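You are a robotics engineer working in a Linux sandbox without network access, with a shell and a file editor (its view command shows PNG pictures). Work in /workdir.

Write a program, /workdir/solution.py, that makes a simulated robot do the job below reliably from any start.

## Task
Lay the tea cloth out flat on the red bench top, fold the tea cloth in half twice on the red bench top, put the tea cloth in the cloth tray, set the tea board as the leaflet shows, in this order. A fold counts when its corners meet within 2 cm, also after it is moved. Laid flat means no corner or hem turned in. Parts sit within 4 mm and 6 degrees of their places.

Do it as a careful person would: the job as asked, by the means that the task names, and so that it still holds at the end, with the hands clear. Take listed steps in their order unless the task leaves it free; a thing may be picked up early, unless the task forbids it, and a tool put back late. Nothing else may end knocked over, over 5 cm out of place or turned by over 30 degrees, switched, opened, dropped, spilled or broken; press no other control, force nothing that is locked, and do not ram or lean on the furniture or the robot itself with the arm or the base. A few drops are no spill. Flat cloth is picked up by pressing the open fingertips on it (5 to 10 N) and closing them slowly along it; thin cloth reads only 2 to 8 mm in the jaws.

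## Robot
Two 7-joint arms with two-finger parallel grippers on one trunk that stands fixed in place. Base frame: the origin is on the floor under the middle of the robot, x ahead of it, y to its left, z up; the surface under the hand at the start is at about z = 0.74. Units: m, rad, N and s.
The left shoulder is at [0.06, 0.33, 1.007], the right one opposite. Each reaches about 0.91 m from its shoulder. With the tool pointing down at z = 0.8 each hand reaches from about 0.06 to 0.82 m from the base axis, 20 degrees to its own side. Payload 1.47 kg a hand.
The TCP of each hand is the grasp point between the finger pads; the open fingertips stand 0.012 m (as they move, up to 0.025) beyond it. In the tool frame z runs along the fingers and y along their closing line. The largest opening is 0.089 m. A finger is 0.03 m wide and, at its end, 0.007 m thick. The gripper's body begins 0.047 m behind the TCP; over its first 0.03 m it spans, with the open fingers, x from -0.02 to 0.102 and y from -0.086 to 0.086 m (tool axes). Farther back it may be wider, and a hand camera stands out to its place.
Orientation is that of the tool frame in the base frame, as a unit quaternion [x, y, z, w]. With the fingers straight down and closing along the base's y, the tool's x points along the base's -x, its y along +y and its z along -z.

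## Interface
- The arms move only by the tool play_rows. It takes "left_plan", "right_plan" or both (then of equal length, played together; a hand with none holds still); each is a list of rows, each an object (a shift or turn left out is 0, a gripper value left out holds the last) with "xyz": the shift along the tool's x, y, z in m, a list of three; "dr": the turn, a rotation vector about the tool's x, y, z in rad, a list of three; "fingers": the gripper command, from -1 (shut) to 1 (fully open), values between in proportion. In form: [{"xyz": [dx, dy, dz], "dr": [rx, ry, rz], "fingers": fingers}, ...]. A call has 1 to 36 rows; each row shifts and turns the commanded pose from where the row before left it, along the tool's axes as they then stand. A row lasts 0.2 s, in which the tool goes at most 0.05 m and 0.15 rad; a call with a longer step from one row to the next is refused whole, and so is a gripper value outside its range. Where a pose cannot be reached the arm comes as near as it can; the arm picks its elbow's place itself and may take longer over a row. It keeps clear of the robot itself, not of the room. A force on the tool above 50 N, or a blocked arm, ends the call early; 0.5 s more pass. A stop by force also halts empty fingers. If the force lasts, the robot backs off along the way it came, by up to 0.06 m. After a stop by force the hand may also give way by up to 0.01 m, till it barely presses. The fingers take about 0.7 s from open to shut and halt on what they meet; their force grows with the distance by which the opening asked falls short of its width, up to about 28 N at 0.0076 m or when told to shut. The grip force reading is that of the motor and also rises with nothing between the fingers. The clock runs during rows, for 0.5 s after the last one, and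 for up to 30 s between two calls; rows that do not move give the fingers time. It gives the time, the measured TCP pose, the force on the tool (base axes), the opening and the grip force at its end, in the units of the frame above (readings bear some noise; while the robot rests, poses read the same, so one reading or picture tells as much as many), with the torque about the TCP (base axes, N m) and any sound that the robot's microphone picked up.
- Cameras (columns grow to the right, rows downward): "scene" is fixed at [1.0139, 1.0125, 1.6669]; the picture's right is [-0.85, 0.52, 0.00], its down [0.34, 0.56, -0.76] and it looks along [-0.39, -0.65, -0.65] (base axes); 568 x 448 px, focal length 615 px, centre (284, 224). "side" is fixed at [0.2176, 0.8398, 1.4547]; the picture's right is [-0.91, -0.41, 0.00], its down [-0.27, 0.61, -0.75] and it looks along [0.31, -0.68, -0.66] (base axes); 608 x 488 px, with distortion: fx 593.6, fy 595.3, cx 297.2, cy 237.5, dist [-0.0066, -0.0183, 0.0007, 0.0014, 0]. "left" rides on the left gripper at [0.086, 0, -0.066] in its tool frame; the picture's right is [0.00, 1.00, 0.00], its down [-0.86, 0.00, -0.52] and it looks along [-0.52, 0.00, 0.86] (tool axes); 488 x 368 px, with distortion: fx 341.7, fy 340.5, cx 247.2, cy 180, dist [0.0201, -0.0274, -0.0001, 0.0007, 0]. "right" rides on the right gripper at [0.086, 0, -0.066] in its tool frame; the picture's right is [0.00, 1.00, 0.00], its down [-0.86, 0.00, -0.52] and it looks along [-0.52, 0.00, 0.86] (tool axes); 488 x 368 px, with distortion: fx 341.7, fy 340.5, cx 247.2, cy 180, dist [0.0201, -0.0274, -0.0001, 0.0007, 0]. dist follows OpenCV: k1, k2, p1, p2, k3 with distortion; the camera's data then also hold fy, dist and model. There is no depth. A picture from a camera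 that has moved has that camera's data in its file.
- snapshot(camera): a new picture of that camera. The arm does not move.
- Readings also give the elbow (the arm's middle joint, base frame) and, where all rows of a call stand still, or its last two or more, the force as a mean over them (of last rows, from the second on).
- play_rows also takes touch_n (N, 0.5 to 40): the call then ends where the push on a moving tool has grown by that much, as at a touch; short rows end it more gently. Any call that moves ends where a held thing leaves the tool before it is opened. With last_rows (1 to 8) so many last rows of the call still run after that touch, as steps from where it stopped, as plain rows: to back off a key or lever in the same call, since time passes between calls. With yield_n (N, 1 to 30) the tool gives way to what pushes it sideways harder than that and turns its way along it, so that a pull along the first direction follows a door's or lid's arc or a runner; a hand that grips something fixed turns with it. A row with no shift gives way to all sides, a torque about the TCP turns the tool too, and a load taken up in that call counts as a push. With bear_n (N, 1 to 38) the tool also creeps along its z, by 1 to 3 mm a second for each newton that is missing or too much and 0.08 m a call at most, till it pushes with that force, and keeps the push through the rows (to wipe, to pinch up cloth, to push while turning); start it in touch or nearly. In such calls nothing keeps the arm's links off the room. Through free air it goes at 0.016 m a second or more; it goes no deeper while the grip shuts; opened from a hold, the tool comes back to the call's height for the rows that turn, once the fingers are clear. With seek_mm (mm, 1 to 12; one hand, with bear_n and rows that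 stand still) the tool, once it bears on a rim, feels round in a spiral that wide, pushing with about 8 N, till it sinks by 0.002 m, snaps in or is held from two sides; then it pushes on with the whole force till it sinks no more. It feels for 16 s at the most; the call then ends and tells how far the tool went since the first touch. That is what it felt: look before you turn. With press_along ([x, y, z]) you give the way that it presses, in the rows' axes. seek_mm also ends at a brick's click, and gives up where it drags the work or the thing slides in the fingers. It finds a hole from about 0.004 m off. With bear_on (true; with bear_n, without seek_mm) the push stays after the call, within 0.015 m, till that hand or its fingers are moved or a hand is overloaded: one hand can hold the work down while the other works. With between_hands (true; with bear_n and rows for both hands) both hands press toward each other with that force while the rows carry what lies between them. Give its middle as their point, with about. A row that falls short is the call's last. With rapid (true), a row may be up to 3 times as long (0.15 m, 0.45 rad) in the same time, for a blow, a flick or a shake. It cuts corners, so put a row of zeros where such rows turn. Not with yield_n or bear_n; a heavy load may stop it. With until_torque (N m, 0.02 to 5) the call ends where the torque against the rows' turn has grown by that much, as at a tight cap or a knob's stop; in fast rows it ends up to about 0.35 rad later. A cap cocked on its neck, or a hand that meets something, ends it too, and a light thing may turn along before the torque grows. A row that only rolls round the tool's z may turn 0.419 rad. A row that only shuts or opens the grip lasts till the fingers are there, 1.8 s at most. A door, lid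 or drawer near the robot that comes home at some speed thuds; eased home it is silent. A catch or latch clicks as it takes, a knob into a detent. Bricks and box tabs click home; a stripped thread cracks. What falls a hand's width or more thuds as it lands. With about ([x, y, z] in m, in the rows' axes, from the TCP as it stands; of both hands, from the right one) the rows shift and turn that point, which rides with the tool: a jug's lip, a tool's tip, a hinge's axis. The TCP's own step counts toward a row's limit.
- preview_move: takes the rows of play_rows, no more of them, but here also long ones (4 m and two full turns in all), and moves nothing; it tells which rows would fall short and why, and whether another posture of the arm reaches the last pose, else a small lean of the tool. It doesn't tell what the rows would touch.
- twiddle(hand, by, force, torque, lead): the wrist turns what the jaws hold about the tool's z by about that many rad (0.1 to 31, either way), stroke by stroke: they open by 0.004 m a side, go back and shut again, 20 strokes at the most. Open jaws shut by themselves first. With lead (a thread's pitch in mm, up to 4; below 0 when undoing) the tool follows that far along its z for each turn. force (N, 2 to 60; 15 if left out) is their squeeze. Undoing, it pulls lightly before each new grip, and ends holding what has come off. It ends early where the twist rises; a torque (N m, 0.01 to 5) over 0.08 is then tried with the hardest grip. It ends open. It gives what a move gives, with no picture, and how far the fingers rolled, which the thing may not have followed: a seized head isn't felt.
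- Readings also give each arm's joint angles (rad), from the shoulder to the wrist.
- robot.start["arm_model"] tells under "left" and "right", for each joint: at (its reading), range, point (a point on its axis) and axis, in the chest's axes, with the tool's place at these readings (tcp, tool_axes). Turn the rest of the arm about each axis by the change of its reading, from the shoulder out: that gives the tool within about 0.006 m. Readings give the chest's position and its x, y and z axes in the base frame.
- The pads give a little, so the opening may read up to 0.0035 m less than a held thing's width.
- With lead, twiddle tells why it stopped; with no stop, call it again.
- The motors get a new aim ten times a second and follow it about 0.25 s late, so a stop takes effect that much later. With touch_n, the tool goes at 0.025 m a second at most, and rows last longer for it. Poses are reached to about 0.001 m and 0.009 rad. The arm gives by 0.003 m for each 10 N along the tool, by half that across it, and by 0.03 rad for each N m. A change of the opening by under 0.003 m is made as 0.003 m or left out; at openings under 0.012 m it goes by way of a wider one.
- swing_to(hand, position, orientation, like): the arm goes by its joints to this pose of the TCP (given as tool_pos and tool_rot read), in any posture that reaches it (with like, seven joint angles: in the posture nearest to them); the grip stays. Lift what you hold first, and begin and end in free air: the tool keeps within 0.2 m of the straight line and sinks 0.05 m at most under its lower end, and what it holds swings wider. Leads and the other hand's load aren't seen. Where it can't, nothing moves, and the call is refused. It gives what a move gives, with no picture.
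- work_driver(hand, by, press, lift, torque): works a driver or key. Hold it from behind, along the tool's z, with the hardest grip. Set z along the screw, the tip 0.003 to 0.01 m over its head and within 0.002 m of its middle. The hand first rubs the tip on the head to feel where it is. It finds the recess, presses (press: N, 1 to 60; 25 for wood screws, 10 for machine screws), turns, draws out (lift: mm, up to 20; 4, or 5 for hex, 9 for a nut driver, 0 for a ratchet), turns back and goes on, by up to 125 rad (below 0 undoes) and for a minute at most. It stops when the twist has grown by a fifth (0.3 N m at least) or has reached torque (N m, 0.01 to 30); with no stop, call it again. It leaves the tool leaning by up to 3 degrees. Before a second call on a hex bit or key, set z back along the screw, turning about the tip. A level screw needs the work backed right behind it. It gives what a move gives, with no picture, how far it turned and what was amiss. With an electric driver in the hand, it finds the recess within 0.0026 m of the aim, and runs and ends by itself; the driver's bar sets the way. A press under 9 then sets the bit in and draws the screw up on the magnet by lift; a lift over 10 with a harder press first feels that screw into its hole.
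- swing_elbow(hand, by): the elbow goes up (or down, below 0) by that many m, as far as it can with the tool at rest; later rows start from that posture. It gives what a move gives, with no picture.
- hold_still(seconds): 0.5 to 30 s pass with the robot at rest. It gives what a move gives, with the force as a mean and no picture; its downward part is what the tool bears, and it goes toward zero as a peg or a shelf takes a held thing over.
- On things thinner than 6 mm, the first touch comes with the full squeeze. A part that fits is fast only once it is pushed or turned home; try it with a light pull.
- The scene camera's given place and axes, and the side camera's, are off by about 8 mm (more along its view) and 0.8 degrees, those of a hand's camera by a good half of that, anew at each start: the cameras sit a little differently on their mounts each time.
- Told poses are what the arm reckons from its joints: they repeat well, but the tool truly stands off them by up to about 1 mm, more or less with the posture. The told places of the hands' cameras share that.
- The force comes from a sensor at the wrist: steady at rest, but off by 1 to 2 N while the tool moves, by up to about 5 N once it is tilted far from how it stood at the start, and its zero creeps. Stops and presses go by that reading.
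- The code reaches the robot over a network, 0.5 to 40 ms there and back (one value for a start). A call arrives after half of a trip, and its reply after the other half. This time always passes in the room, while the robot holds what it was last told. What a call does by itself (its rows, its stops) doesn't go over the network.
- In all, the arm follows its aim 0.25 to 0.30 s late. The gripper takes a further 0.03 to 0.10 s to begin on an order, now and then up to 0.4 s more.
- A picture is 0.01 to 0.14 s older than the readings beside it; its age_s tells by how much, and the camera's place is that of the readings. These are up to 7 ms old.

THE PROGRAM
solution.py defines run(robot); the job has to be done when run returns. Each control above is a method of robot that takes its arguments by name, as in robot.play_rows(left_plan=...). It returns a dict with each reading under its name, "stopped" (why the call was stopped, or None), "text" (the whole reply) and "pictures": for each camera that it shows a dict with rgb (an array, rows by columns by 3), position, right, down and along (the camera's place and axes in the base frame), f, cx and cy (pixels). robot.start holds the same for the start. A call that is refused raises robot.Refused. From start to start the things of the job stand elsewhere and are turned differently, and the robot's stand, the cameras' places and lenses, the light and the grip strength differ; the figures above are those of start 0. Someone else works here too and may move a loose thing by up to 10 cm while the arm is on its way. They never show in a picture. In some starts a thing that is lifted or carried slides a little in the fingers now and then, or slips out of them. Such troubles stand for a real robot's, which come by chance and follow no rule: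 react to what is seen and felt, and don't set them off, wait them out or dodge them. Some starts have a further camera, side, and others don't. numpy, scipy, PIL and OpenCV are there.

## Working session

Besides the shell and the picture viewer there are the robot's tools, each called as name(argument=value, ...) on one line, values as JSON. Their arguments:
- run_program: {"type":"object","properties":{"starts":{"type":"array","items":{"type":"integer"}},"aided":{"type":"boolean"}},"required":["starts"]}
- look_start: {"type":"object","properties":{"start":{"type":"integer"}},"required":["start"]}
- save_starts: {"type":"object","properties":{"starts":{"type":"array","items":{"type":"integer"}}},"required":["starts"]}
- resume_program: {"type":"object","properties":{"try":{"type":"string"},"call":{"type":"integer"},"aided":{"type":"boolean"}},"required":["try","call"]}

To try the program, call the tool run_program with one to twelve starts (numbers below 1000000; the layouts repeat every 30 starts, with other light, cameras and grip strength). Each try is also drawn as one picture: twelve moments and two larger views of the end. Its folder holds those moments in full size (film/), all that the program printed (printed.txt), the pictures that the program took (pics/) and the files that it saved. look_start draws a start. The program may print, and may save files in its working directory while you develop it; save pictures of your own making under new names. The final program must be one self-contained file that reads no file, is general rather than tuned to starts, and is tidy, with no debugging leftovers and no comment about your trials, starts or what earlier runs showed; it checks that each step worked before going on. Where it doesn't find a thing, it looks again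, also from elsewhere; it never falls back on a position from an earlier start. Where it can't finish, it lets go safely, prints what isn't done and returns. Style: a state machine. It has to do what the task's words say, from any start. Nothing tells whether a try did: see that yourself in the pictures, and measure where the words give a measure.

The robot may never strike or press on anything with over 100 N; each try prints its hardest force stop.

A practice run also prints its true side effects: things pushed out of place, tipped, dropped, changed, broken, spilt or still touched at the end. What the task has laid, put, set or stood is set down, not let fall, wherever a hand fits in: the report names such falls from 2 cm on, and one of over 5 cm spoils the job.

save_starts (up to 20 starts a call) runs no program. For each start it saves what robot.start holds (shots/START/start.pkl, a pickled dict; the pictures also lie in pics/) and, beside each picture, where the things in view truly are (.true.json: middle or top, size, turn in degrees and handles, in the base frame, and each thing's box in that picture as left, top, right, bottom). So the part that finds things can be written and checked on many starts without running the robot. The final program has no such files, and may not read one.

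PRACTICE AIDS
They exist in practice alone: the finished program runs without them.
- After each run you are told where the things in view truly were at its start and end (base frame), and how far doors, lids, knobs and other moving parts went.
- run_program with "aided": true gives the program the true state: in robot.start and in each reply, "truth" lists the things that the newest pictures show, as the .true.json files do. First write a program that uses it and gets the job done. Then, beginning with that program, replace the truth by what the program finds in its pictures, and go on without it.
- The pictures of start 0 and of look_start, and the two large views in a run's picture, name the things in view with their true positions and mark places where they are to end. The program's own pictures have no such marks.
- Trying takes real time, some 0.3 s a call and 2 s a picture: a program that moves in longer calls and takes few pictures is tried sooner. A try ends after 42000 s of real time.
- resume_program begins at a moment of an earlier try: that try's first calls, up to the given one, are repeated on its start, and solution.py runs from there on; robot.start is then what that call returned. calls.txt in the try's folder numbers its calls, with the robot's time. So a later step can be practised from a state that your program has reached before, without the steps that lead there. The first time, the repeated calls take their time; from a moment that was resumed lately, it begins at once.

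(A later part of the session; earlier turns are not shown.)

View /workdir/view/a.png

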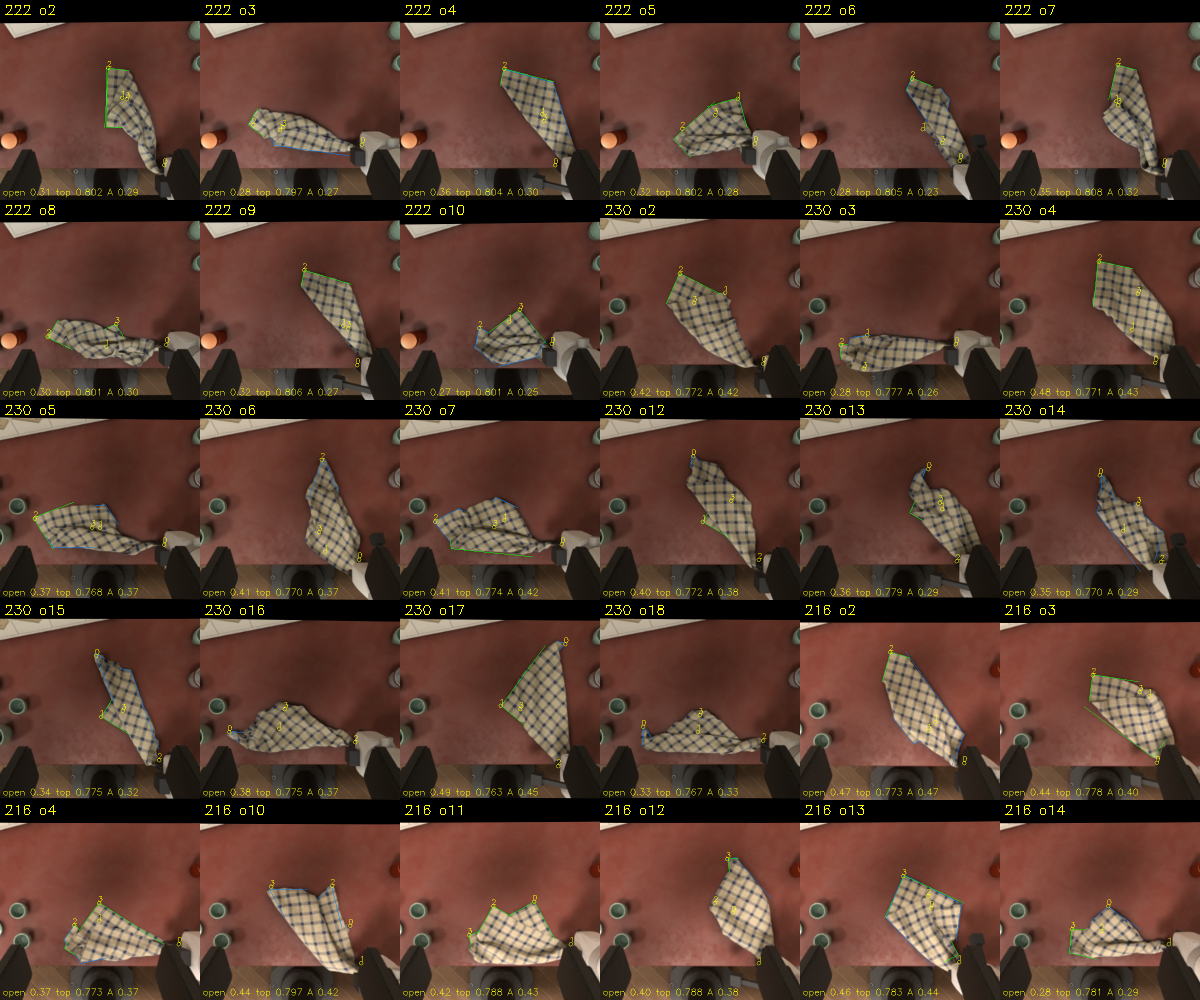

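```bash
cd /workdir; ls; ls dev; wc dev/m_*.py dev/x_dbg.py dev/head*; cat dev/mk.sh; cat dev/head*; cat dev/m_geo.py dev/m_arm.py
```

```text
dev
dev_075
pics
runs
shots
solution.py
start0
view
base0.py
cols.sh
e1.py
e10.py
e11.py
e12.py
e13.py
e14.py
e15.py
e16.py
e17.py
e18.py
e19.py
e2.py
e20.py
e21.py
e22.py
e23.py
e24.py
e25.py
e26.py
e26_good.py
e27.py
e28.py
e29.py
e3.py
e30.py
e4.py
e5.py
e6.py
e7.py
e8.py
e9.py
ed.py
head.py
held.py
kite.py
last.sh
lay.py
ld.py
m_arm.py
m_bench.py
m_cloth.py
m_geo.py
m_job.py
m_parts.py
m_view.py
mk.sh
mock.py
mock2.py
mock3.py
mont.py
mounts071.pkl
names.py
old_cloth.py
osh.sh
pics.sh
rows.sh
seq.sh
show.sh
t1.py
t2.py
tipshow.py
tuck.py
variant.txt
vis0.py
x_cloth.py
x_dbg.py
x_truth.py
zoom.py
   123    624   5984 dev/m_arm.py
   309   2235  18024 dev/m_bench.py
   655   4391  36102 dev/m_cloth.py
   134    664   4781 dev/m_geo.py
   193    857   8595 dev/m_job.py
   285   2018  16479 dev/m_parts.py
   101    622   5110 dev/m_view.py
   127   1081   8613 dev/x_dbg.py
    11     90    750 dev/head.py
  1938  12582 104438 total
#!/bin/bash
cd /workdir/dev; cat head.py m_geo.py m_arm.py m_view.py m_bench.py m_parts.py m_cloth.py m_job.py x_dbg.py "$@" > ../solution.py; python3 -m py_compile ../solution.py && rm -rf ../__pycache__
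python3 /workdir/dev/names.py
import numpy as np, cv2, json, pickle, os, sys
from collections import Counter, namedtuple
from contextlib import contextmanager, suppress
from itertools import chain
from scipy import ndimage, optimize, spatial
from scipy.spatial.transform import Rotation as Rot
START = int(os.getcwd().split('start')[-1].split('_')[0]) if 'start' in os.getcwd() else 0
_log = open('log.txt', 'a') if 'runs' in os.getcwd() else sys.stdout
def log(*a): print(' '.join(str(x) for x in a).replace(', ', ' ').replace(' 0.', ' .').replace('[0.', '[.').replace('-0.', '-.').replace('np.float64', ''), file=_log, flush=True)
np.set_printoptions(precision=3, suppress=True, linewidth=200)
def truth(rep, name): return [t for t in rep.get('truth', []) if t['name'] == name]
PI = np.pi
HANDS = ("left", "right")
OTHER = {"left": "right", "right": "left"}
SIDE = {"left": 1.0, "right": -1.0}
SHOULDER = {"left": np.array([0.06, 0.33, 1.007]), "right": np.array([0.06, -0.33, 1.007])}
BENCH_Z = 0.74
OPEN = 0.089
UPPER_ARM, FOREARM = 0.298, 0.351
CAMERA_AT = np.array([0.086, 0.0, -0.066])
CAMERA_AXES = np.array([[0, 1, 0], [-0.855, 0, -0.518], [-0.518, 0, 0.855]]).T
CAMERA_TILT = 0.545
HAND_BALLS = np.array([  # x, y, z in the tool frame and radius
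    [0, 0, 0.005, 0.022], [0, 0.03, -0.055, 0.04], [0, -0.03, -0.055, 0.04], [0, 0, -0.11, 0.058],
    [-0.03, 0, -0.11, 0.035], [0.088, 0, -0.072, 0.03], [0, 0, -0.18, 0.05], [0, 0, -0.25, 0.06]])


class Trouble(Exception):
    """A step did not come out as it should."""


def wrap(angle):
    return (angle + PI) % (2 * PI) - PI


def norm(v):
    return np.linalg.norm(v, axis=-1)


def unit(v):
    return np.asarray(v, float) / max(norm(v), 1e-12)


def heading(angle):
    return np.array([np.cos(angle), np.sin(angle)])


def angle_of(v):
    return float(np.arctan2(v[1], v[0]))


def across(v):
    return np.array([-v[1], v[0]])


def turned(v, angle):
    return np.asarray(v, float) @ np.array([heading(angle), across(heading(angle))])


def above(xy, height):
    return np.array([xy[0], xy[1], BENCH_Z + height])


def tip_length(width):
    """How far the fingertips stand beyond the TCP at an opening."""
    return np.sqrt(0.055 ** 2 - (width / 2 - 0.009) ** 2) - 0.030


def finger_command(width):
    return float(np.clip(2 * width / OPEN - 1, -1, 1))


# A pose is [x, y, z, yaw, lean x, lean y]. The hand's camera looks along the yaw, the
# jaws close across it, and the lean is the way in which the fingers tip from straight down.

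def rotation(pose):
    lean = Rot.from_rotvec([pose[5], -pose[4], 0]).as_matrix()
    return lean @ Rot.from_euler("z", pose[3]).as_matrix() @ np.diag([-1.0, 1.0, -1.0])


def easy_yaw(hand, point):
    """The yaw at which the last joint stands in the middle of its range."""
    return angle_of(point[:2] - SHOULDER[hand][:2]) + PI


def twist(hand, point, yaw):
    return wrap(yaw - easy_yaw(hand, point))


def flange_of(hand, pose):
    """Where the last joint is, seen from the shoulder."""
    return pose[:3] - 0.2467 * rotation(pose)[:, 2] - SHOULDER[hand]


def wrist_distance(hand, pose):
    z, flange = rotation(pose)[:, 2], flange_of(hand, pose)
    return norm(flange - 0.076 * unit(flange - z * (flange @ z)))


def reach(hand, xy):
    return norm(np.asarray(xy)[..., :2] - SHOULDER[hand][:2])


def pose_at(hand, point, yaw, lean=(0, 0), beyond=0.0):
    """The pose with the spot `beyond` the TCP at a point, leaning outward if the reach needs it."""
    point = np.asarray(point, float)
    outward = unit(point[:2] - SHOULDER[hand][:2])
    for extra in np.arange(0, 0.9, 0.01):
        pose = np.r_[point, yaw, np.add(lean, extra * outward)]
        pose[:3] -= beyond * rotation(pose)[:, 2]
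        if wrist_distance(hand, pose) < 0.636:
            break
    return pose


def view_pose(target, distance, yaw, tilt=CAMERA_TILT, hand=None):
    """The pose that aims a hand's camera at a target. The full tilt looks straight down; with
    the hand named, it looks as much aslant as keeps the wrist in reach and away from the shoulder."""
    outward = unit(target[:2] - SHOULDER[hand][:2]) if hand else 0
    for extra in sorted(np.arange(-0.6, 0.9, 0.02), key=abs):
        pose = np.r_[0, 0, 0, yaw, extra * outward - tilt * heading(yaw)]
        pose[:3] = target - rotation(pose) @ (CAMERA_AT + distance * CAMERA_AXES[:, 2])
        if not hand or wrist_distance(hand, pose) < 0.63 and norm(flange_of(hand, pose)[:2]) > 0.28:
            break
    return pose


def arm_balls(hand, pose, elbow=None):
    """The centres and radii of balls that cover an arm. An elbow that isn't given points upward."""
    R, shoulder = rotation(pose), SHOULDER[hand]
    centres = pose[:3] + HAND_BALLS[:, :3] @ R.T
    inward = unit(shoulder - centres[-1])
    wrist = centres[-1] + 0.076 * unit(inward - R[:, 2] * (inward @ R[:, 2]))
    if elbow is None:
        way, length = unit(wrist - shoulder), norm(wrist - shoulder)
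        along = np.clip((UPPER_ARM ** 2 - FOREARM ** 2 + length ** 2) / (2 * length), -UPPER_ARM, UPPER_ARM)
        elbow = shoulder + along * way + np.sqrt(UPPER_ARM ** 2 - along ** 2) * unit([0, 0, 1] - way * way[2])
    links = np.vstack([np.linspace(wrist, elbow, 7), np.linspace(elbow, shoulder, 5)[1:]])
    return np.vstack([centres, links]), np.r_[HAND_BALLS[:, 3], np.full(len(links), 0.062)]


def arm_gap(poses):
    """The room between the two arms."""
    (a, ra), (b, rb) = (arm_balls(hand, poses[hand]) for hand in HANDS)
    return (norm(a[:, None] - b[None]) - ra[:, None] - rb[None]).min()
HOME = {"left": np.array([0.44, 0.45, 1.1, PI, 0, 0]), "right": np.array([0.44, -0.27, 1.1, PI, 0, 0])}


class Arms:
    """Moves both arms through lists of poses and keeps the last readings."""

    def __init__(self, robot):
        self.robot = robot
        self.last = robot.start
        self.mounts = {hand: np.zeros(6) for hand in HANDS}
        self.rest = {"left": pose_at("left", [0.42, 0.58, 1.08], PI), "right": pose_at("right", [0.42, -0.35, 1.08], PI)}

    def pose(self, hand):
        R = Rot.from_quat(self.last[hand + "_tool_rot"]).as_matrix()
        lean = unit(R[:2, 2]) * np.arctan2(norm(R[:2, 2]), -R[2, 2])
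        level = Rot.from_rotvec([lean[1], -lean[0], 0]).as_matrix().T @ R
        return np.r_[self.last[hand + "_tool_pos"], angle_of(-level[:, 0]), lean]

    def width(self, hand):
        return self.last[hand + "_width"]

    def tip(self, hand):
        pose = self.pose(hand)
        return pose[:3] + tip_length(self.width(hand)) * rotation(pose)[:, 2]

    def call(self, control, **arguments):
        try:
            self.last = control(**arguments)
        except self.robot.Refused as refusal:
            raise Trouble("a call was refused: %s" % refusal) from None
        return self.last["stopped"]

    def play(self, plans, **options):
        return self.call(self.robot.play_rows, **{hand + "_plan": rows for hand, rows in plans.items()}, **options)

    def rows(self, ways, step, turn):
        tracks = {}
        for hand, way in ways.items():
            track = np.vstack([self.pose(hand), way])
            track[:, 3] = [easy_yaw(hand, p) + twist(hand, p, p[3]) for p in track]
            tracks[hand] = track
        legs = np.diff(np.array(list(tracks.values())), axis=1)
        counts = np.ceil(np.maximum(norm(legs[..., :3]) / step, norm(legs[..., 3:]) / turn).max(0) + 1e-6).astype(int)
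        plans = {}
        for hand, track in tracks.items():
            poses = np.vstack([track[:1]] + [np.linspace(track[i], track[i + 1], n + 1)[1:] for i, n in enumerate(counts)])
            turns = [rotation(p) for p in poses]
            plans[hand] = [{"xyz": (turns[i].T @ (poses[i + 1, :3] - poses[i, :3])).tolist(),
                            "dr": Rot.from_matrix(turns[i].T @ turns[i + 1]).as_rotvec().tolist()}
                           for i in range(len(poses) - 1)]
        return plans

    def move(self, ways, step=0.045, turn=0.13, width=None, **options):
        """Takes each hand through its poses. Returns why it stopped if options allow a stop."""
        ways = {hand: np.array([pose_at(hand, p[:3], p[3], p[4:]) for p in np.atleast_2d(way)]) for hand, way in ways.items()}
        if step <= 0.005:
            self.wait(0.5)
        plans = self.rows(ways, step, turn)
        if width is not None:
            for rows in plans.values():
                rows[0]["fingers"] = finger_command(width)
        for first in range(0, len(next(iter(plans.values()))), 36):
            stopped = self.play({hand: rows[first:first + 36] for hand, rows in plans.items()}, **options)
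            if stopped and options:
                return stopped
            if stopped:
                raise Trouble("a move was stopped: " + str(stopped))
        for hand, way in ways.items():
            if norm(self.pose(hand)[:3] - way[-1, :3]) > 0.015:
                log("SHORT", hand, way[-1], self.pose(hand), self.last[hand + "_joint angles"])
                raise Trouble("the %s hand fell short" % hand)
        return None

    def shift(self, hands, by, **options):
        return self.move({hand: self.pose(hand) + np.r_[by, 0, 0, 0] for hand in hands}, **options)

    def nudge(self, steps, **options):
        """Shifts each hand by its steps from where it was last told to be, as while it presses on something."""
        return self.play({hand: [{"xyz": (rotation(self.pose(hand)).T @ step).tolist()} for step in own]
                          for hand, own in steps.items()}, **options)

    def grip(self, hands, width):
        self.play({hand: [{"fingers": finger_command(width)}] for hand in hands})

    def wait(self, seconds):
        self.call(self.robot.hold_still, seconds=seconds)

    def swing(self, hand, pose):
        """Goes to a pose by the joints, into the posture with the elbow up and the wrist untwisted."""
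        bearing = easy_yaw(hand, pose) - PI
        like = [-SIDE[hand] * bearing, -0.3, 0, 2.0, 0, 1.4, 0]
        self.call(self.robot.swing_to, hand=hand, position=pose[:3].tolist(), like=like,
                  orientation=Rot.from_matrix(rotation(pose)).as_quat().tolist())

    def askew(self, hand):
        """Whether an elbow has wandered aside."""
        return abs(self.last[hand + "_joint angles"][2]) > 0.3 or self.last[hand + "_elbow"][2] < SHOULDER[hand][2] + 0.2

    def straighten(self, hand):
        """Brings back the elbow of an arm that is at rest."""
        if self.askew(hand):
            dbg(log, "straighten", hand, np.array(self.last[hand + "_joint angles"][:3]))
            self.move({hand: HOME[hand]})
            self.swing(hand, HOME[hand])
            self.move({hand: self.rest[hand]})

    def untangle(self):
        """Frees arms that have run into each other or to the end of a joint."""
        for hand in 2 * HANDS:
            with suppress(Trouble):
                self.shift([hand], [0, 0, 0.05], step=0.02, rapid=False)
            with suppress(Trouble):
                self.shift([hand], 0.1 * unit(HOME[hand][:3] - self.pose(hand)[:3]), step=0.02, rapid=False)
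        for hand in 2 * HANDS:
            with suppress(Trouble):
                self.swing(hand, HOME[hand])

    def view(self, hand, settle=0.5):
        self.wait(settle)
        self.shot = self.robot.snapshot(camera=hand)
        view = View(self.shot["pictures"][hand], self.width(hand), self.mounts[hand])
        view.hide(*arm_balls(OTHER[hand], self.pose(OTHER[hand]), np.array(self.last[OTHER[hand] + "_elbow"])))
        return view
```

```bash
cd /workdir; cat dev/m_view.py dev/m_bench.py
```

```text
class View:
    """One picture of a hand's camera, with its geometry."""

    def __init__(self, picture, width, mount=np.zeros(6)):
        self.rgb = picture["rgb"]
        self.told = np.array(picture["position"], float), np.array([picture["right"], picture["down"], picture["along"]], float).T
        self.seat(mount)
        self.K = np.array([[picture["f"], 0, picture["cx"]], [0, picture.get("fy", picture["f"]), picture["cy"]], [0, 0, 1.0]])
        self.dist = np.array(picture.get("dist", np.zeros(5)), float)
        self.clear = np.full(self.rgb.shape[:2], 255, np.uint8)
        end = tip_length(width) + 0.003
        for side in (-1, 1):
            box = [[x, side * (width / 2 + y), z] for x in (-0.018, 0.018)
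                   for y, z in ((-0.003, end), (0.011, end), (-0.003, -0.05), (0.034, -0.05))]
            outline = self.pixels((np.array(box) - CAMERA_AT) @ CAMERA_AXES)
            cv2.fillConvexPoly(self.clear, cv2.convexHull(outline.astype(np.int32)), 0)

    def tints(self):
        """Green over red, blue over green, and brightness, as logarithms less those of the bench."""
        level = np.log(cv2.GaussianBlur(self.rgb.astype(np.float32), (0, 0), 0.8) + 6)
        layers = level[..., 1] - level[..., 0], level[..., 2] - level[..., 1], level.mean(-1)
        seen = self.clear > 0
        bench = seen & (layers[0] < np.percentile(layers[0][seen], 10) + 0.15)
        return np.dstack([layer - np.median(layer[bench]) for layer in layers])

    def seat(self, mount):
        """Corrects the told place of the camera by a shift and a turn in its own axes."""
        eye, axes = self.told
        self.eye, self.axes = eye + axes @ mount[:3], axes @ Rot.from_rotvec(mount[3:]).as_matrix()
        return self

    def hide(self, centres, radii):
        """Marks what lies behind these balls as not shown."""
        seen = (centres - self.eye) @ self.axes
        for spot, pixel, radius in zip(seen, self.pixels(seen), radii):
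            if spot[2] > 0.03 and norm(spot[:2]) < 1.1 * spot[2] + radius:
                size = self.K[0, 0] * radius * norm(spot) / spot[2] ** 2
                cv2.circle(self.clear, tuple(int(v) for v in pixel), int(size), 0, -1)

    def pixels(self, seen):
        depth = np.maximum(seen[..., 2], 1e-3)
        x, y = seen[..., 0] / depth, seen[..., 1] / depth
        r = np.minimum(x * x + y * y, 1.2)
        k1, k2, p1, p2, k3 = self.dist
        gain = 1 + r * (k1 + r * (k2 + r * k3))
        u = x * gain + 2 * p1 * x * y + p2 * (r + 2 * x * x)
        v = y * gain + p1 * (r + 2 * y * y) + 2 * p2 * x * y
        return np.stack([self.K[0, 0] * u + self.K[0, 2], self.K[1, 1] * v + self.K[1, 2]], -1)

    def project(self, points):
        return self.pixels((np.asarray(points, float) - self.eye) @ self.axes)

    def ground(self, pixels, z):
        """Where the rays through the pixels meet the level z."""
        pixels = np.asarray(pixels, float)
        flat = cv2.undistortPoints(pixels.reshape(-1, 1, 2), self.K, self.dist).reshape(-1, 2)
        rays = np.c_[flat, np.ones(len(flat))] @ self.axes.T
        return (self.eye + rays * ((z - self.eye[2]) / rays[:, 2])[:, None]).reshape(pixels.shape[:-1] + (3,))

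    def plan(self, grid, z, image=None):
        """The picture drawn onto a level grid, and which cells it shows."""
        pixels = self.project(np.dstack([grid.points(), np.full(grid.shape, z)])).astype(np.float32)
        return (cv2.remap(self.rgb if image is None else image, pixels, None, cv2.INTER_LINEAR),
                cv2.remap(self.clear, pixels, None, cv2.INTER_NEAREST) > 0)


class Grid:
    """Square cells over a part of the bench; rows run along x and columns along y."""

    def __init__(self, low, high, cell):
        self.low, self.cell = np.asarray(low, float), cell
        self.shape = tuple(np.ceil((np.asarray(high) - self.low) / cell).astype(int))

    def points(self):
        return self.low + self.cell * np.moveaxis(np.indices(self.shape), 0, -1)

    def polygon(self, corners):
        index = np.rint(16 * (np.asarray(corners)[:, ::-1] - self.low[::-1]) / self.cell).astype(np.int32)
        return cv2.fillPoly(np.zeros(self.shape, np.uint8), [index], 1, shift=4) > 0

    def sample(self, image, points, outside=0.0):
        index = (np.asarray(points, float)[..., :2] - self.low) / self.cell
        values = ndimage.map_coordinates(image, index.reshape(-1, 2).T, output=np.float32, order=1, cval=outside)
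        return values.reshape(index.shape[:-1])


def largest(mask):
    labels, count = ndimage.label(mask)
    return labels == 1 + np.argmax(np.bincount(labels.ravel())[1:]) if count else mask


def falls(profiles, offsets):
    """The offset at which each profile falls most steeply."""
    slope = -np.gradient(profiles, axis=1)
    weights = np.maximum(slope - 0.6 * slope.max(1, keepdims=True), 0) + 1e-9
    return (weights * offsets).sum(1) / weights.sum(1)


def lookup(image, pixels):
    index = np.moveaxis(np.rint(pixels).astype(int), -1, 0)
    return image[index[1].clip(0, image.shape[0] - 1), index[0].clip(0, image.shape[1] - 1)]
# A kind of part: the radius and height of its rim, its full height, the width at which it is gripped
# and the fingertips' height there, and its looks (size, green, blue, hollowness) with their leeway.
Kind = namedtuple("Kind", "name count radius rim height width grip looks leeway")
POT = Kind("pot", 1, 0.029, 0.062, 0.062, 0.058, 0.035, (1.02, 0.69, 0.0, 0.65), (0.03, 0.05, 0.05, 0.25))
STRAINER = Kind("strainer", 1, 0.029, 0.045, 0.045, 0.058, 0.037, (1.015, 0.49, 0.11, 0.13), (0.03, 0.04, 0.05, 0.15))
LID = Kind("lid", 1, 0.0255, 0.009, 0.03, 0.017, 0.019, (1.02, 0.65, 0.02, -0.09), (0.03, 0.04, 0.05, 0.08))
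CADDY = Kind("caddy", 1, 0.022, 0.064, 0.064, 0.044, 0.036, (0.98, 0.0, -0.3, -0.1), (0.03, 0.2, 0.12, 0.1))
CUP = Kind("cup", 4, 0.022, 0.038, 0.038, 0.044, 0.018, (1.035, 0.7, 0.0, 0.45), (0.03, 0.05, 0.05, 0.18))
KINDS = (POT, STRAINER, LID, CADDY, CUP)

BOARD_SIZE, BOARD_TOP = np.array([0.252, 0.148]), 0.022
TRAY_SIZE, TRAY_TOP = np.array([0.21, 0.21]), 0.035
LEAFLET_SIZE, LEAFLET_TOP = np.array([0.42, 0.193]), 0.27
RECESSES = np.array([  # x and y on the board, and radius
    [-0.048, 0.038, 0.0247], [0.048, 0.038, 0.0228],
    [-0.096, -0.038, 0.0137], [-0.032, -0.038, 0.0137], [0.032, -0.038, 0.0137], [0.096, -0.038, 0.0137]])
MAP = Grid([0.1, -0.9], [1.0, 1.1], 0.005)
FAN = np.array([heading(angle) for angle in np.arange(0, 2 * PI, PI / 16)])


class Part:
    """A part, its place, the level on which it stands, and how doubtful its sighting was."""

    def __init__(self, kind, at, base=0.0, doubt=0.0):
        self.kind, self.at, self.base, self.doubt = kind, at, base, doubt


class Box(namedtuple("Box", "centre yaw size")):
    """A rectangular thing on the bench."""

    def place(self, local):
        return self.centre + turned(local, self.yaw)

    def distance(self, points):
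        """How far points are outside it; below 0 within."""
        beyond = abs(turned(points - self.centre, -self.yaw)) - self.size / 2
        return norm(np.maximum(beyond, 0)) + np.minimum(beyond.max(-1), 0)


def find_box(layer, size, least):
    """The rectangle that best covers a marked patch of the map, or None."""
    half = int(norm(size) / 2 / MAP.cell) + 5
    cells = MAP.cell * np.moveaxis(np.mgrid[-half:half + 1, -half:half + 1], 0, -1)
    best, found = least, None
    for yaw in np.radians(np.arange(-135, 45 if size[0] != size[1] else -45, 2)):
        distance = Box(np.zeros(2), yaw, size).distance(cells)
        inside = np.clip(0.5 - distance / MAP.cell, 0, 1)
        around = (1 - inside) * (distance < 0.02)
        score = cv2.filter2D(layer.astype(np.float32), -1, inside / inside.sum() - 0.5 * around / around.sum())
        if score.max() > best:
            best, found = score.max(), Box(MAP.low + MAP.cell * np.array(np.unravel_index(score.argmax(), score.shape)), yaw, size)
    return found


def colour_maps(views):
    """For each cell of the map, how many views show it, show bare bench, the board's and the tray's wood."""
    maps = np.zeros((4,) + MAP.shape)
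    for view in views:
        green, blue, _ = np.moveaxis(view.tints(), -1, 0)
        yellow = green - blue
        bare = (abs(yellow) < 0.2) & (green > -0.2) & (green < 0.28)
        board = (yellow > 0.48) & (blue < -0.14) & (green > 0.24) & (green < 0.45)
        tray = (yellow > 0.22) & (yellow < 0.48) & (green > 0.08) & (green < 0.3)
        for layer, mask, height in zip(maps, (np.ones_like(bare), bare, board, tray), (0, 0, BOARD_TOP, 0.012)):
            image, shown = view.plan(MAP, BENCH_Z + height, mask.astype(np.float32))
            layer += image * shown
    return maps[0], maps[1], maps[2] / np.maximum(maps[0], 1), maps[3] / np.maximum(maps[0], 1)


def fit_circle(grid, image, shown, centre, radius, reaches):
    """Fits a circle to the places where an image falls off outward. Also returns the share that fits."""
    for far in reaches:
        offsets = np.linspace(-far, far, 25) * grid.cell
        ways = FAN[grid.sample(shown.astype(np.float32), centre + (radius + 3 * grid.cell) * FAN) > 0.99]
        if len(ways) < 12:
            return centre, radius, 0.0
        profiles = grid.sample(image, centre + (radius + offsets[:, None]) * ways[:, None])
        points = centre + (radius + falls(profiles, offsets))[:, None] * ways
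        fit = optimize.least_squares(lambda x: (norm(points - x[:2]) - x[2]) / grid.cell, np.r_[centre, radius],
                                     loss="cauchy", f_scale=0.4, x_scale=grid.cell)
        centre, radius = fit.x[:2], fit.x[2]
    return centre, radius, (abs(fit.fun) < 0.7).sum() / len(FAN)


def find_parts(view, base=0.0):
    """The parts that stand upright at a level in a picture, known by their rims."""
    level = BENCH_Z + base + 0.04
    depth = view.eye[2] - level
    corners = view.ground(np.array([[0, 0], [0, 1], [1, 0], [1, 1]]) * view.rgb.shape[1::-1], level)[:, :2]
    grid = Grid(np.maximum(corners.min(0), view.eye[:2] - 1.3 * depth), np.minimum(corners.max(0), view.eye[:2] + 1.3 * depth),
                max(depth / view.K[0, 0], 0.0008))
    image, shown = view.plan(grid, level, view.tints())
    green, blue, light = np.moveaxis(image, -1, 0)
    pale = light + (green - blue) / 3 - blue
    edge = pale if base == 0 else abs(green + blue) + 0.6 * pale
    slope = np.array(np.gradient(cv2.GaussianBlur(edge, (0, 0), 1.0))) * ndimage.binary_erosion(shown, iterations=3)
    slope = (slope / (np.hypot(*slope) + 0.03)).astype(np.float32)
    radii = np.array([kind.radius * depth / (depth + 0.04 - kind.rim) for kind in KINDS])
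    scores = []
    for radius in radii / grid.cell:
        steps = np.mgrid[-int(radius) - 4:int(radius) + 5, -int(radius) - 4:int(radius) + 5]
        ring = np.exp(-(np.hypot(*steps) - radius) ** 2 / 2)
        scores.append(-sum(cv2.filter2D(slope[k], -1, ring * steps[k] / radius / ring.sum()) for k in (0, 1)))
    best = np.max(scores, axis=0)
    parts = []
    for cell in np.argwhere((best == ndimage.maximum_filter(best, int(2 * radii.min() / grid.cell))) & (best > 0.33)):
        guess = radii[np.argmax([score[tuple(cell)] for score in scores])]
        centre, radius, share = fit_circle(grid, edge, shown, grid.low + grid.cell * cell, guess, (3.5, 2.5))

        def band(layer, inner, outer):
            return np.median(grid.sample(layer, centre + radius * np.linspace(inner, outer, 4)[:, None, None] * FAN))

        looks = band(green, 0.6, 0.9), band(blue, 0.6, 0.9), band(pale, 0.88, 0.95) - band(pale, 0.6, 0.75)
        odds = [norm((np.r_[radius / size, looks] - kind.looks) / kind.leeway) for kind, size in zip(KINDS, radii)]
        if share > 0.6 and min(odds) < 4.5:
            kind = KINDS[np.argmin(odds)]
            at = view.ground(view.project(np.r_[centre, level]), BENCH_Z + base + kind.rim)[:2]
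            parts.append(Part(kind, at, base, min(odds) + 8 * (1 - share) + 2 * norm(at - view.eye[:2]) / depth))
    return parts


def board_edges():
    """Points along the edges of the board, and the way outward at each."""
    normals = np.repeat([[1, 0], [-1, 0], [0, 1], [0, -1]], 20, axis=0)
    along = np.tile(np.linspace(-0.9, 0.9, 20), 4)[:, None] * abs(normals[:, ::-1])
    return (normals + along) * BOARD_SIZE / 2, normals


def fit_board(views, board, mount, calibrate):
    """Fits the board to its edges in pictures from above; to calibrate, also the camera's seat on its mount."""
    points, normals = board_edges()
    level = BENCH_Z + BOARD_TOP
    spread = np.r_[0.004, 0.004, 0.008, 0.008, 0.008, 0.008] * calibrate
    state = np.r_[np.zeros(6), board.centre, board.yaw, 0]
    for far in (0.018, 0.006, 0.004):
        offsets, found = np.linspace(-far, far, 41), []
        for view in views:
            view.seat(mount + state[:6] * spread)
            lines = state[6:8] + turned(points[:, None] + offsets[:, None] * normals[:, None], state[8])
            pixels = view.project(np.dstack([lines, np.full(lines.shape[:2], level)])).astype(np.float32)
            image = cv2.GaussianBlur(view.rgb[..., 1].astype(np.float32), (0, 0), 0.7)
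            shown = cv2.remap(view.clear, pixels, None, cv2.INTER_NEAREST).all(1)
            edges = points + falls(cv2.remap(image, pixels, None, cv2.INTER_CUBIC), offsets)[:, None] * normals
            found.append((view, view.project(np.c_[state[6:8] + turned(edges, state[8]), np.full(len(edges), level)]), shown))

        def misfit(x):
            return np.concatenate([
                (((turned(view.seat(mount + x[:6] * spread).ground(pixels, level)[:, :2] - x[6:8], -x[8]) - points) * normals).sum(1)
                 - x[9])[shown] for view, pixels, shown in found])

        state = optimize.least_squares(lambda x: np.r_[misfit(x) / 0.0004, x[:6], x[9] / 0.0005], state, loss="cauchy",
                                       x_scale=np.r_[np.ones(6), 0.003, 0.003, 0.01, 0.001]).x
    if (abs(misfit(state)) < 0.0008).sum() < 40 * len(views):
        raise Trouble("the board's edges are not where they were expected")
    return Box(state[6:8], state[8], BOARD_SIZE), mount + state[:6] * spread


def recess_darkness(view, board):
    """How much darker the picture is within the recesses than around them."""
    rings = board.place(RECESSES[:, None, None, :2] + (RECESSES[:, 2, None] + [-0.003, 0.004])[..., None, None] * FAN)
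    light = lookup(view.tints()[..., 2], view.project(np.concatenate([rings, np.full(rings.shape[:-1] + (1,), BENCH_Z + BOARD_TOP)], -1)))
    return np.median(light[:, 1] - light[:, 0], axis=1)


class Bench:
    """What is known of the bench top and the things on it."""

    def __init__(self, arms):
        self.arms = arms
        self.board = self.tray = self.leaflet = self.zone = None
        self.loose, self.seated = [], {}
        self.surveys = 0

    def survey(self):
        """Looks over the whole bench with both hands' cameras, each time from somewhat other places."""
        arms, views = self.arms, []
        aside = np.array([(0, 0), (0.04, 0.06), (-0.02, 0.11)][self.surveys % 3])
        self.surveys += 1
        for x, left, right in ((0.38, 0.32, -0.3), (0.68, 0.32, -0.3), (0.68, 0.64, 0.02), (0.38, 0.64, 0.02)):
            arms.move({hand: view_pose(above(aside + [x, y], 0), 0.5, PI, hand=hand) for hand, y in zip(HANDS, (left, right))}, width=OPEN)
            views += [arms.view(hand) for hand in HANDS]
        if self.outline(views)[1][0] < -0.58:
            for x in (0.38, 0.66):
                arms.move({"right": view_pose(above([x, -0.56], 0), 0.5, PI, hand="right")})
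                views.append(arms.view("right"))
        self.read(views)
        arms.rest["right"] = pose_at("right", [0.4, max(self.ends[0] - 0.04, -0.55), 1.08], PI)
        arms.move(arms.rest)

    def outline(self, views):
        """The bench's near edge, and its ends."""
        bare = largest(ndimage.binary_opening(colour_maps(views)[1] > 0.6, iterations=2))
        rows, columns = np.flatnonzero(bare.sum(1) > 60), np.flatnonzero(bare.sum(0) > 25)
        if not len(rows) or not len(columns):
            raise Trouble("the bench is not in view")
        return MAP.low[0] + MAP.cell * rows[0], MAP.low[1] + MAP.cell * columns[[0, -1]]

    def read(self, views):
        cells = MAP.points()
        seen, bare, board, tray = colour_maps(views)
        self.near, self.ends = self.outline(views)
        self.top = (cells[..., 0] >= self.near) & (cells[..., 1] >= self.ends[0]) & (cells[..., 1] <= self.ends[1])
        taken = self.top & (bare < 0.6)
        found = find_box(board * self.top, BOARD_SIZE, 0.25), find_box(tray * self.top, TRAY_SIZE, 0.25) or self.tray
        if None in found:
            raise Trouble("the board or the tray is not in view")
        self.take_board(found[0])
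        self.tray = found[1]
        taken &= (self.board.distance(cells) > 0.012) & (self.tray.distance(cells) > 0.012)
        self.leaflet = find_box(taken * np.where(seen > 0, 1.0, 0.5), LEAFLET_SIZE, 0.35) or Box(np.array([2.0, 0]), 0, LEAFLET_SIZE)
        taken &= self.leaflet.distance(cells) > 0.012
        self.loose = []
        for part in sorted((part for view in views for part in find_parts(view)), key=lambda part: part.doubt):
            if (self.near - 0.02 < part.at[0] < 0.88 and self.leaflet.distance(part.at) > 0 and self.board.distance(part.at) > 0
                    and all(norm(part.at - other.at) > 0.035 for other in self.loose)
                    and sum(other.kind is part.kind for other in self.loose) < part.kind.count):
                self.loose.append(part)
                taken &= norm(cells - part.at) > part.kind.radius + 0.008
        self.clutter = ndimage.binary_opening(taken & (seen > 0), iterations=2)

    def heap(self):
        """The middle of the largest thing that is none of those known, or None. It no longer counts as clutter."""
        blob = largest(self.clutter & (MAP.points()[..., 0] < 0.86))
        if blob.sum() * MAP.cell ** 2 < 0.004:
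            return None
        self.clutter &= ~blob
        return MAP.points()[blob].mean(0)

    def open_cells(self, grid, parts=True):
        """The cells of the bench top on which nothing known stands."""
        cells = grid.points()
        free = self.inset(cells) > 0.004
        for box in (self.board, self.tray, self.leaflet):
            free &= box.distance(cells) > 0.008
        for part in self.loose if parts else ():
            free &= norm(cells - part.at) > part.kind.radius + 0.012
        return free

    def choose_zone(self):
        """Picks the work place for the cloth, and the place of its first fold."""
        cells, free = MAP.points(), self.open_cells(MAP, False)
        costs = 8 * np.maximum(0.2 - MAP.cell * ndimage.distance_transform_cdt(free, "chessboard"), 0)
        costs += 3 * np.maximum(0.24 - self.leaflet.distance(cells), 0) + norm((cells - [0.48, 0]) * [0.6, 1])
        costs += 3 * np.maximum(cells[..., 1] - 0.08, 0)
        for hand in HANDS:
            costs += 4 * np.maximum(reach(hand, cells + [0.15, SIDE[hand] * 0.06]) - 0.71, 0)
        for part in self.loose:
            costs += 0.03 * (abs(cells - part.at).max(-1) < 0.25)
        self.zone = cells[np.unravel_index(np.argmin(costs), costs.shape)]
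        ahead = ~free & (abs(cells[..., 1] - self.zone[1]) < 0.16) & (cells[..., 0] > self.zone[0])
        self.far = cells[ahead][:, 0].min(initial=1.0)
        self.fold = np.array([max(self.near + 0.16, min(self.far - 0.2, 0.47)), self.zone[1]])

    def out_of_way(self, points):
        """How far points are from where the cloth and the hands need room."""
        return np.minimum(Box(self.zone, 0, np.array([0.49, 0.49])).distance(points),
                          Box(self.fold - [0.035, 0.25], 0, np.array([0.24, 0.2])).distance(points))

    def find_tray(self):
        self.arms.move({"left": view_pose(above(self.tray.centre - [0.03, 0], 0), 0.45, PI, hand="left")}, width=OPEN)
        tray = find_box(colour_maps([self.arms.view("left")])[3] * self.top, TRAY_SIZE, 0.25)
        if tray is None:
            raise Trouble("the tray is not where it was")
        self.tray = tray

    def surroundings(self, points, skip=()):
        """The level distance from points to each thing on the bench, and the things' heights."""
        parts = [part for part in self.loose + list(self.seated.values()) if part not in skip]
        discs = [[*part.at, part.kind.radius, part.base + part.kind.rim + 0.008 * (part.kind is LID)] for part in parts]
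        discs += [[*part.at, LID.width / 2, part.base + LID.height] for part in parts if part.kind is LID]
        discs += [[*cell, 0.014, 0.06 if cell[0] < 0.85 else 0.15] for cell in MAP.points()[::4, ::4][self.clutter[::4, ::4]]]
        discs = np.array(discs + [[2, 0, 0, 0]])
        points = np.asarray(points)[..., :2]
        boxes = [(self.board, BOARD_TOP), (self.tray, TRAY_TOP)] + [
            (self.leaflet._replace(size=LEAFLET_SIZE * [1, 1 - low]), LEAFLET_TOP * (low + 0.25)) for low in (0, 0.25, 0.5, 0.75)]
        distances = np.concatenate([norm(points[..., None, :] - discs[:, :2]) - discs[:, 2],
                                    np.stack([box.distance(points) for box, _ in boxes], -1)], -1)
        return distances, np.r_[discs[:, 3], [height for _, height in boxes]]

    def inset(self, points):
        """How far points are within the edges of the bench top."""
        return np.minimum(points[..., 0] - self.near, np.minimum(points[..., 1] - self.ends[0], self.ends[1] - points[..., 1]))

    def take_board(self, box):
        """Keeps a newly seen place of the board, the same way round as before."""
        flip = self.board is not None and np.cos(box.yaw - self.board.yaw) < 0
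        self.board = box._replace(yaw=wrap(box.yaw + PI * flip))
        for seat, part in self.seated.items():
            part.at = self.place_of(seat)

    def place_of(self, seat):
        return self.board.place(RECESSES[seat.recess, :2])

    def board_pose(self, height, turn=0.0, tilt=0.28):
        """A pose with the left camera over the board, so that it sees none of its sides."""
        yaw = easy_yaw("left", self.board.centre) + turn
        pose = np.r_[0, 0, 0, yaw, -tilt * heading(yaw)]
        pose[:3] = above(self.board.centre - 0.05 * heading(yaw), BOARD_TOP + height) - rotation(pose) @ CAMERA_AT
        return pose

    def calibrate(self):
        """Finds how the left camera sits on its mount, and which way round the board lies."""
        arms, views = self.arms, []
        for height, turn, tilt in ((0.4, 0, 0.3), (0.4, 1.5, 0.4), (0.22, 1.5, 0.2), (0.22, 0, 0.2), (0.22, -1.5, 0.2), (0.4, -1.5, 0.4)):
            arms.move({"left": self.board_pose(height, turn, tilt)}, width=OPEN)
            views.append(arms.view("left"))
        arms.move({"left": arms.rest["left"]})
        board, arms.mounts["left"] = fit_board(views, self.board, np.zeros(6), True)
        self.board = max((board, board._replace(yaw=wrap(board.yaw + PI))), key=lambda box: recess_darkness(views[0], box).sum())
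```

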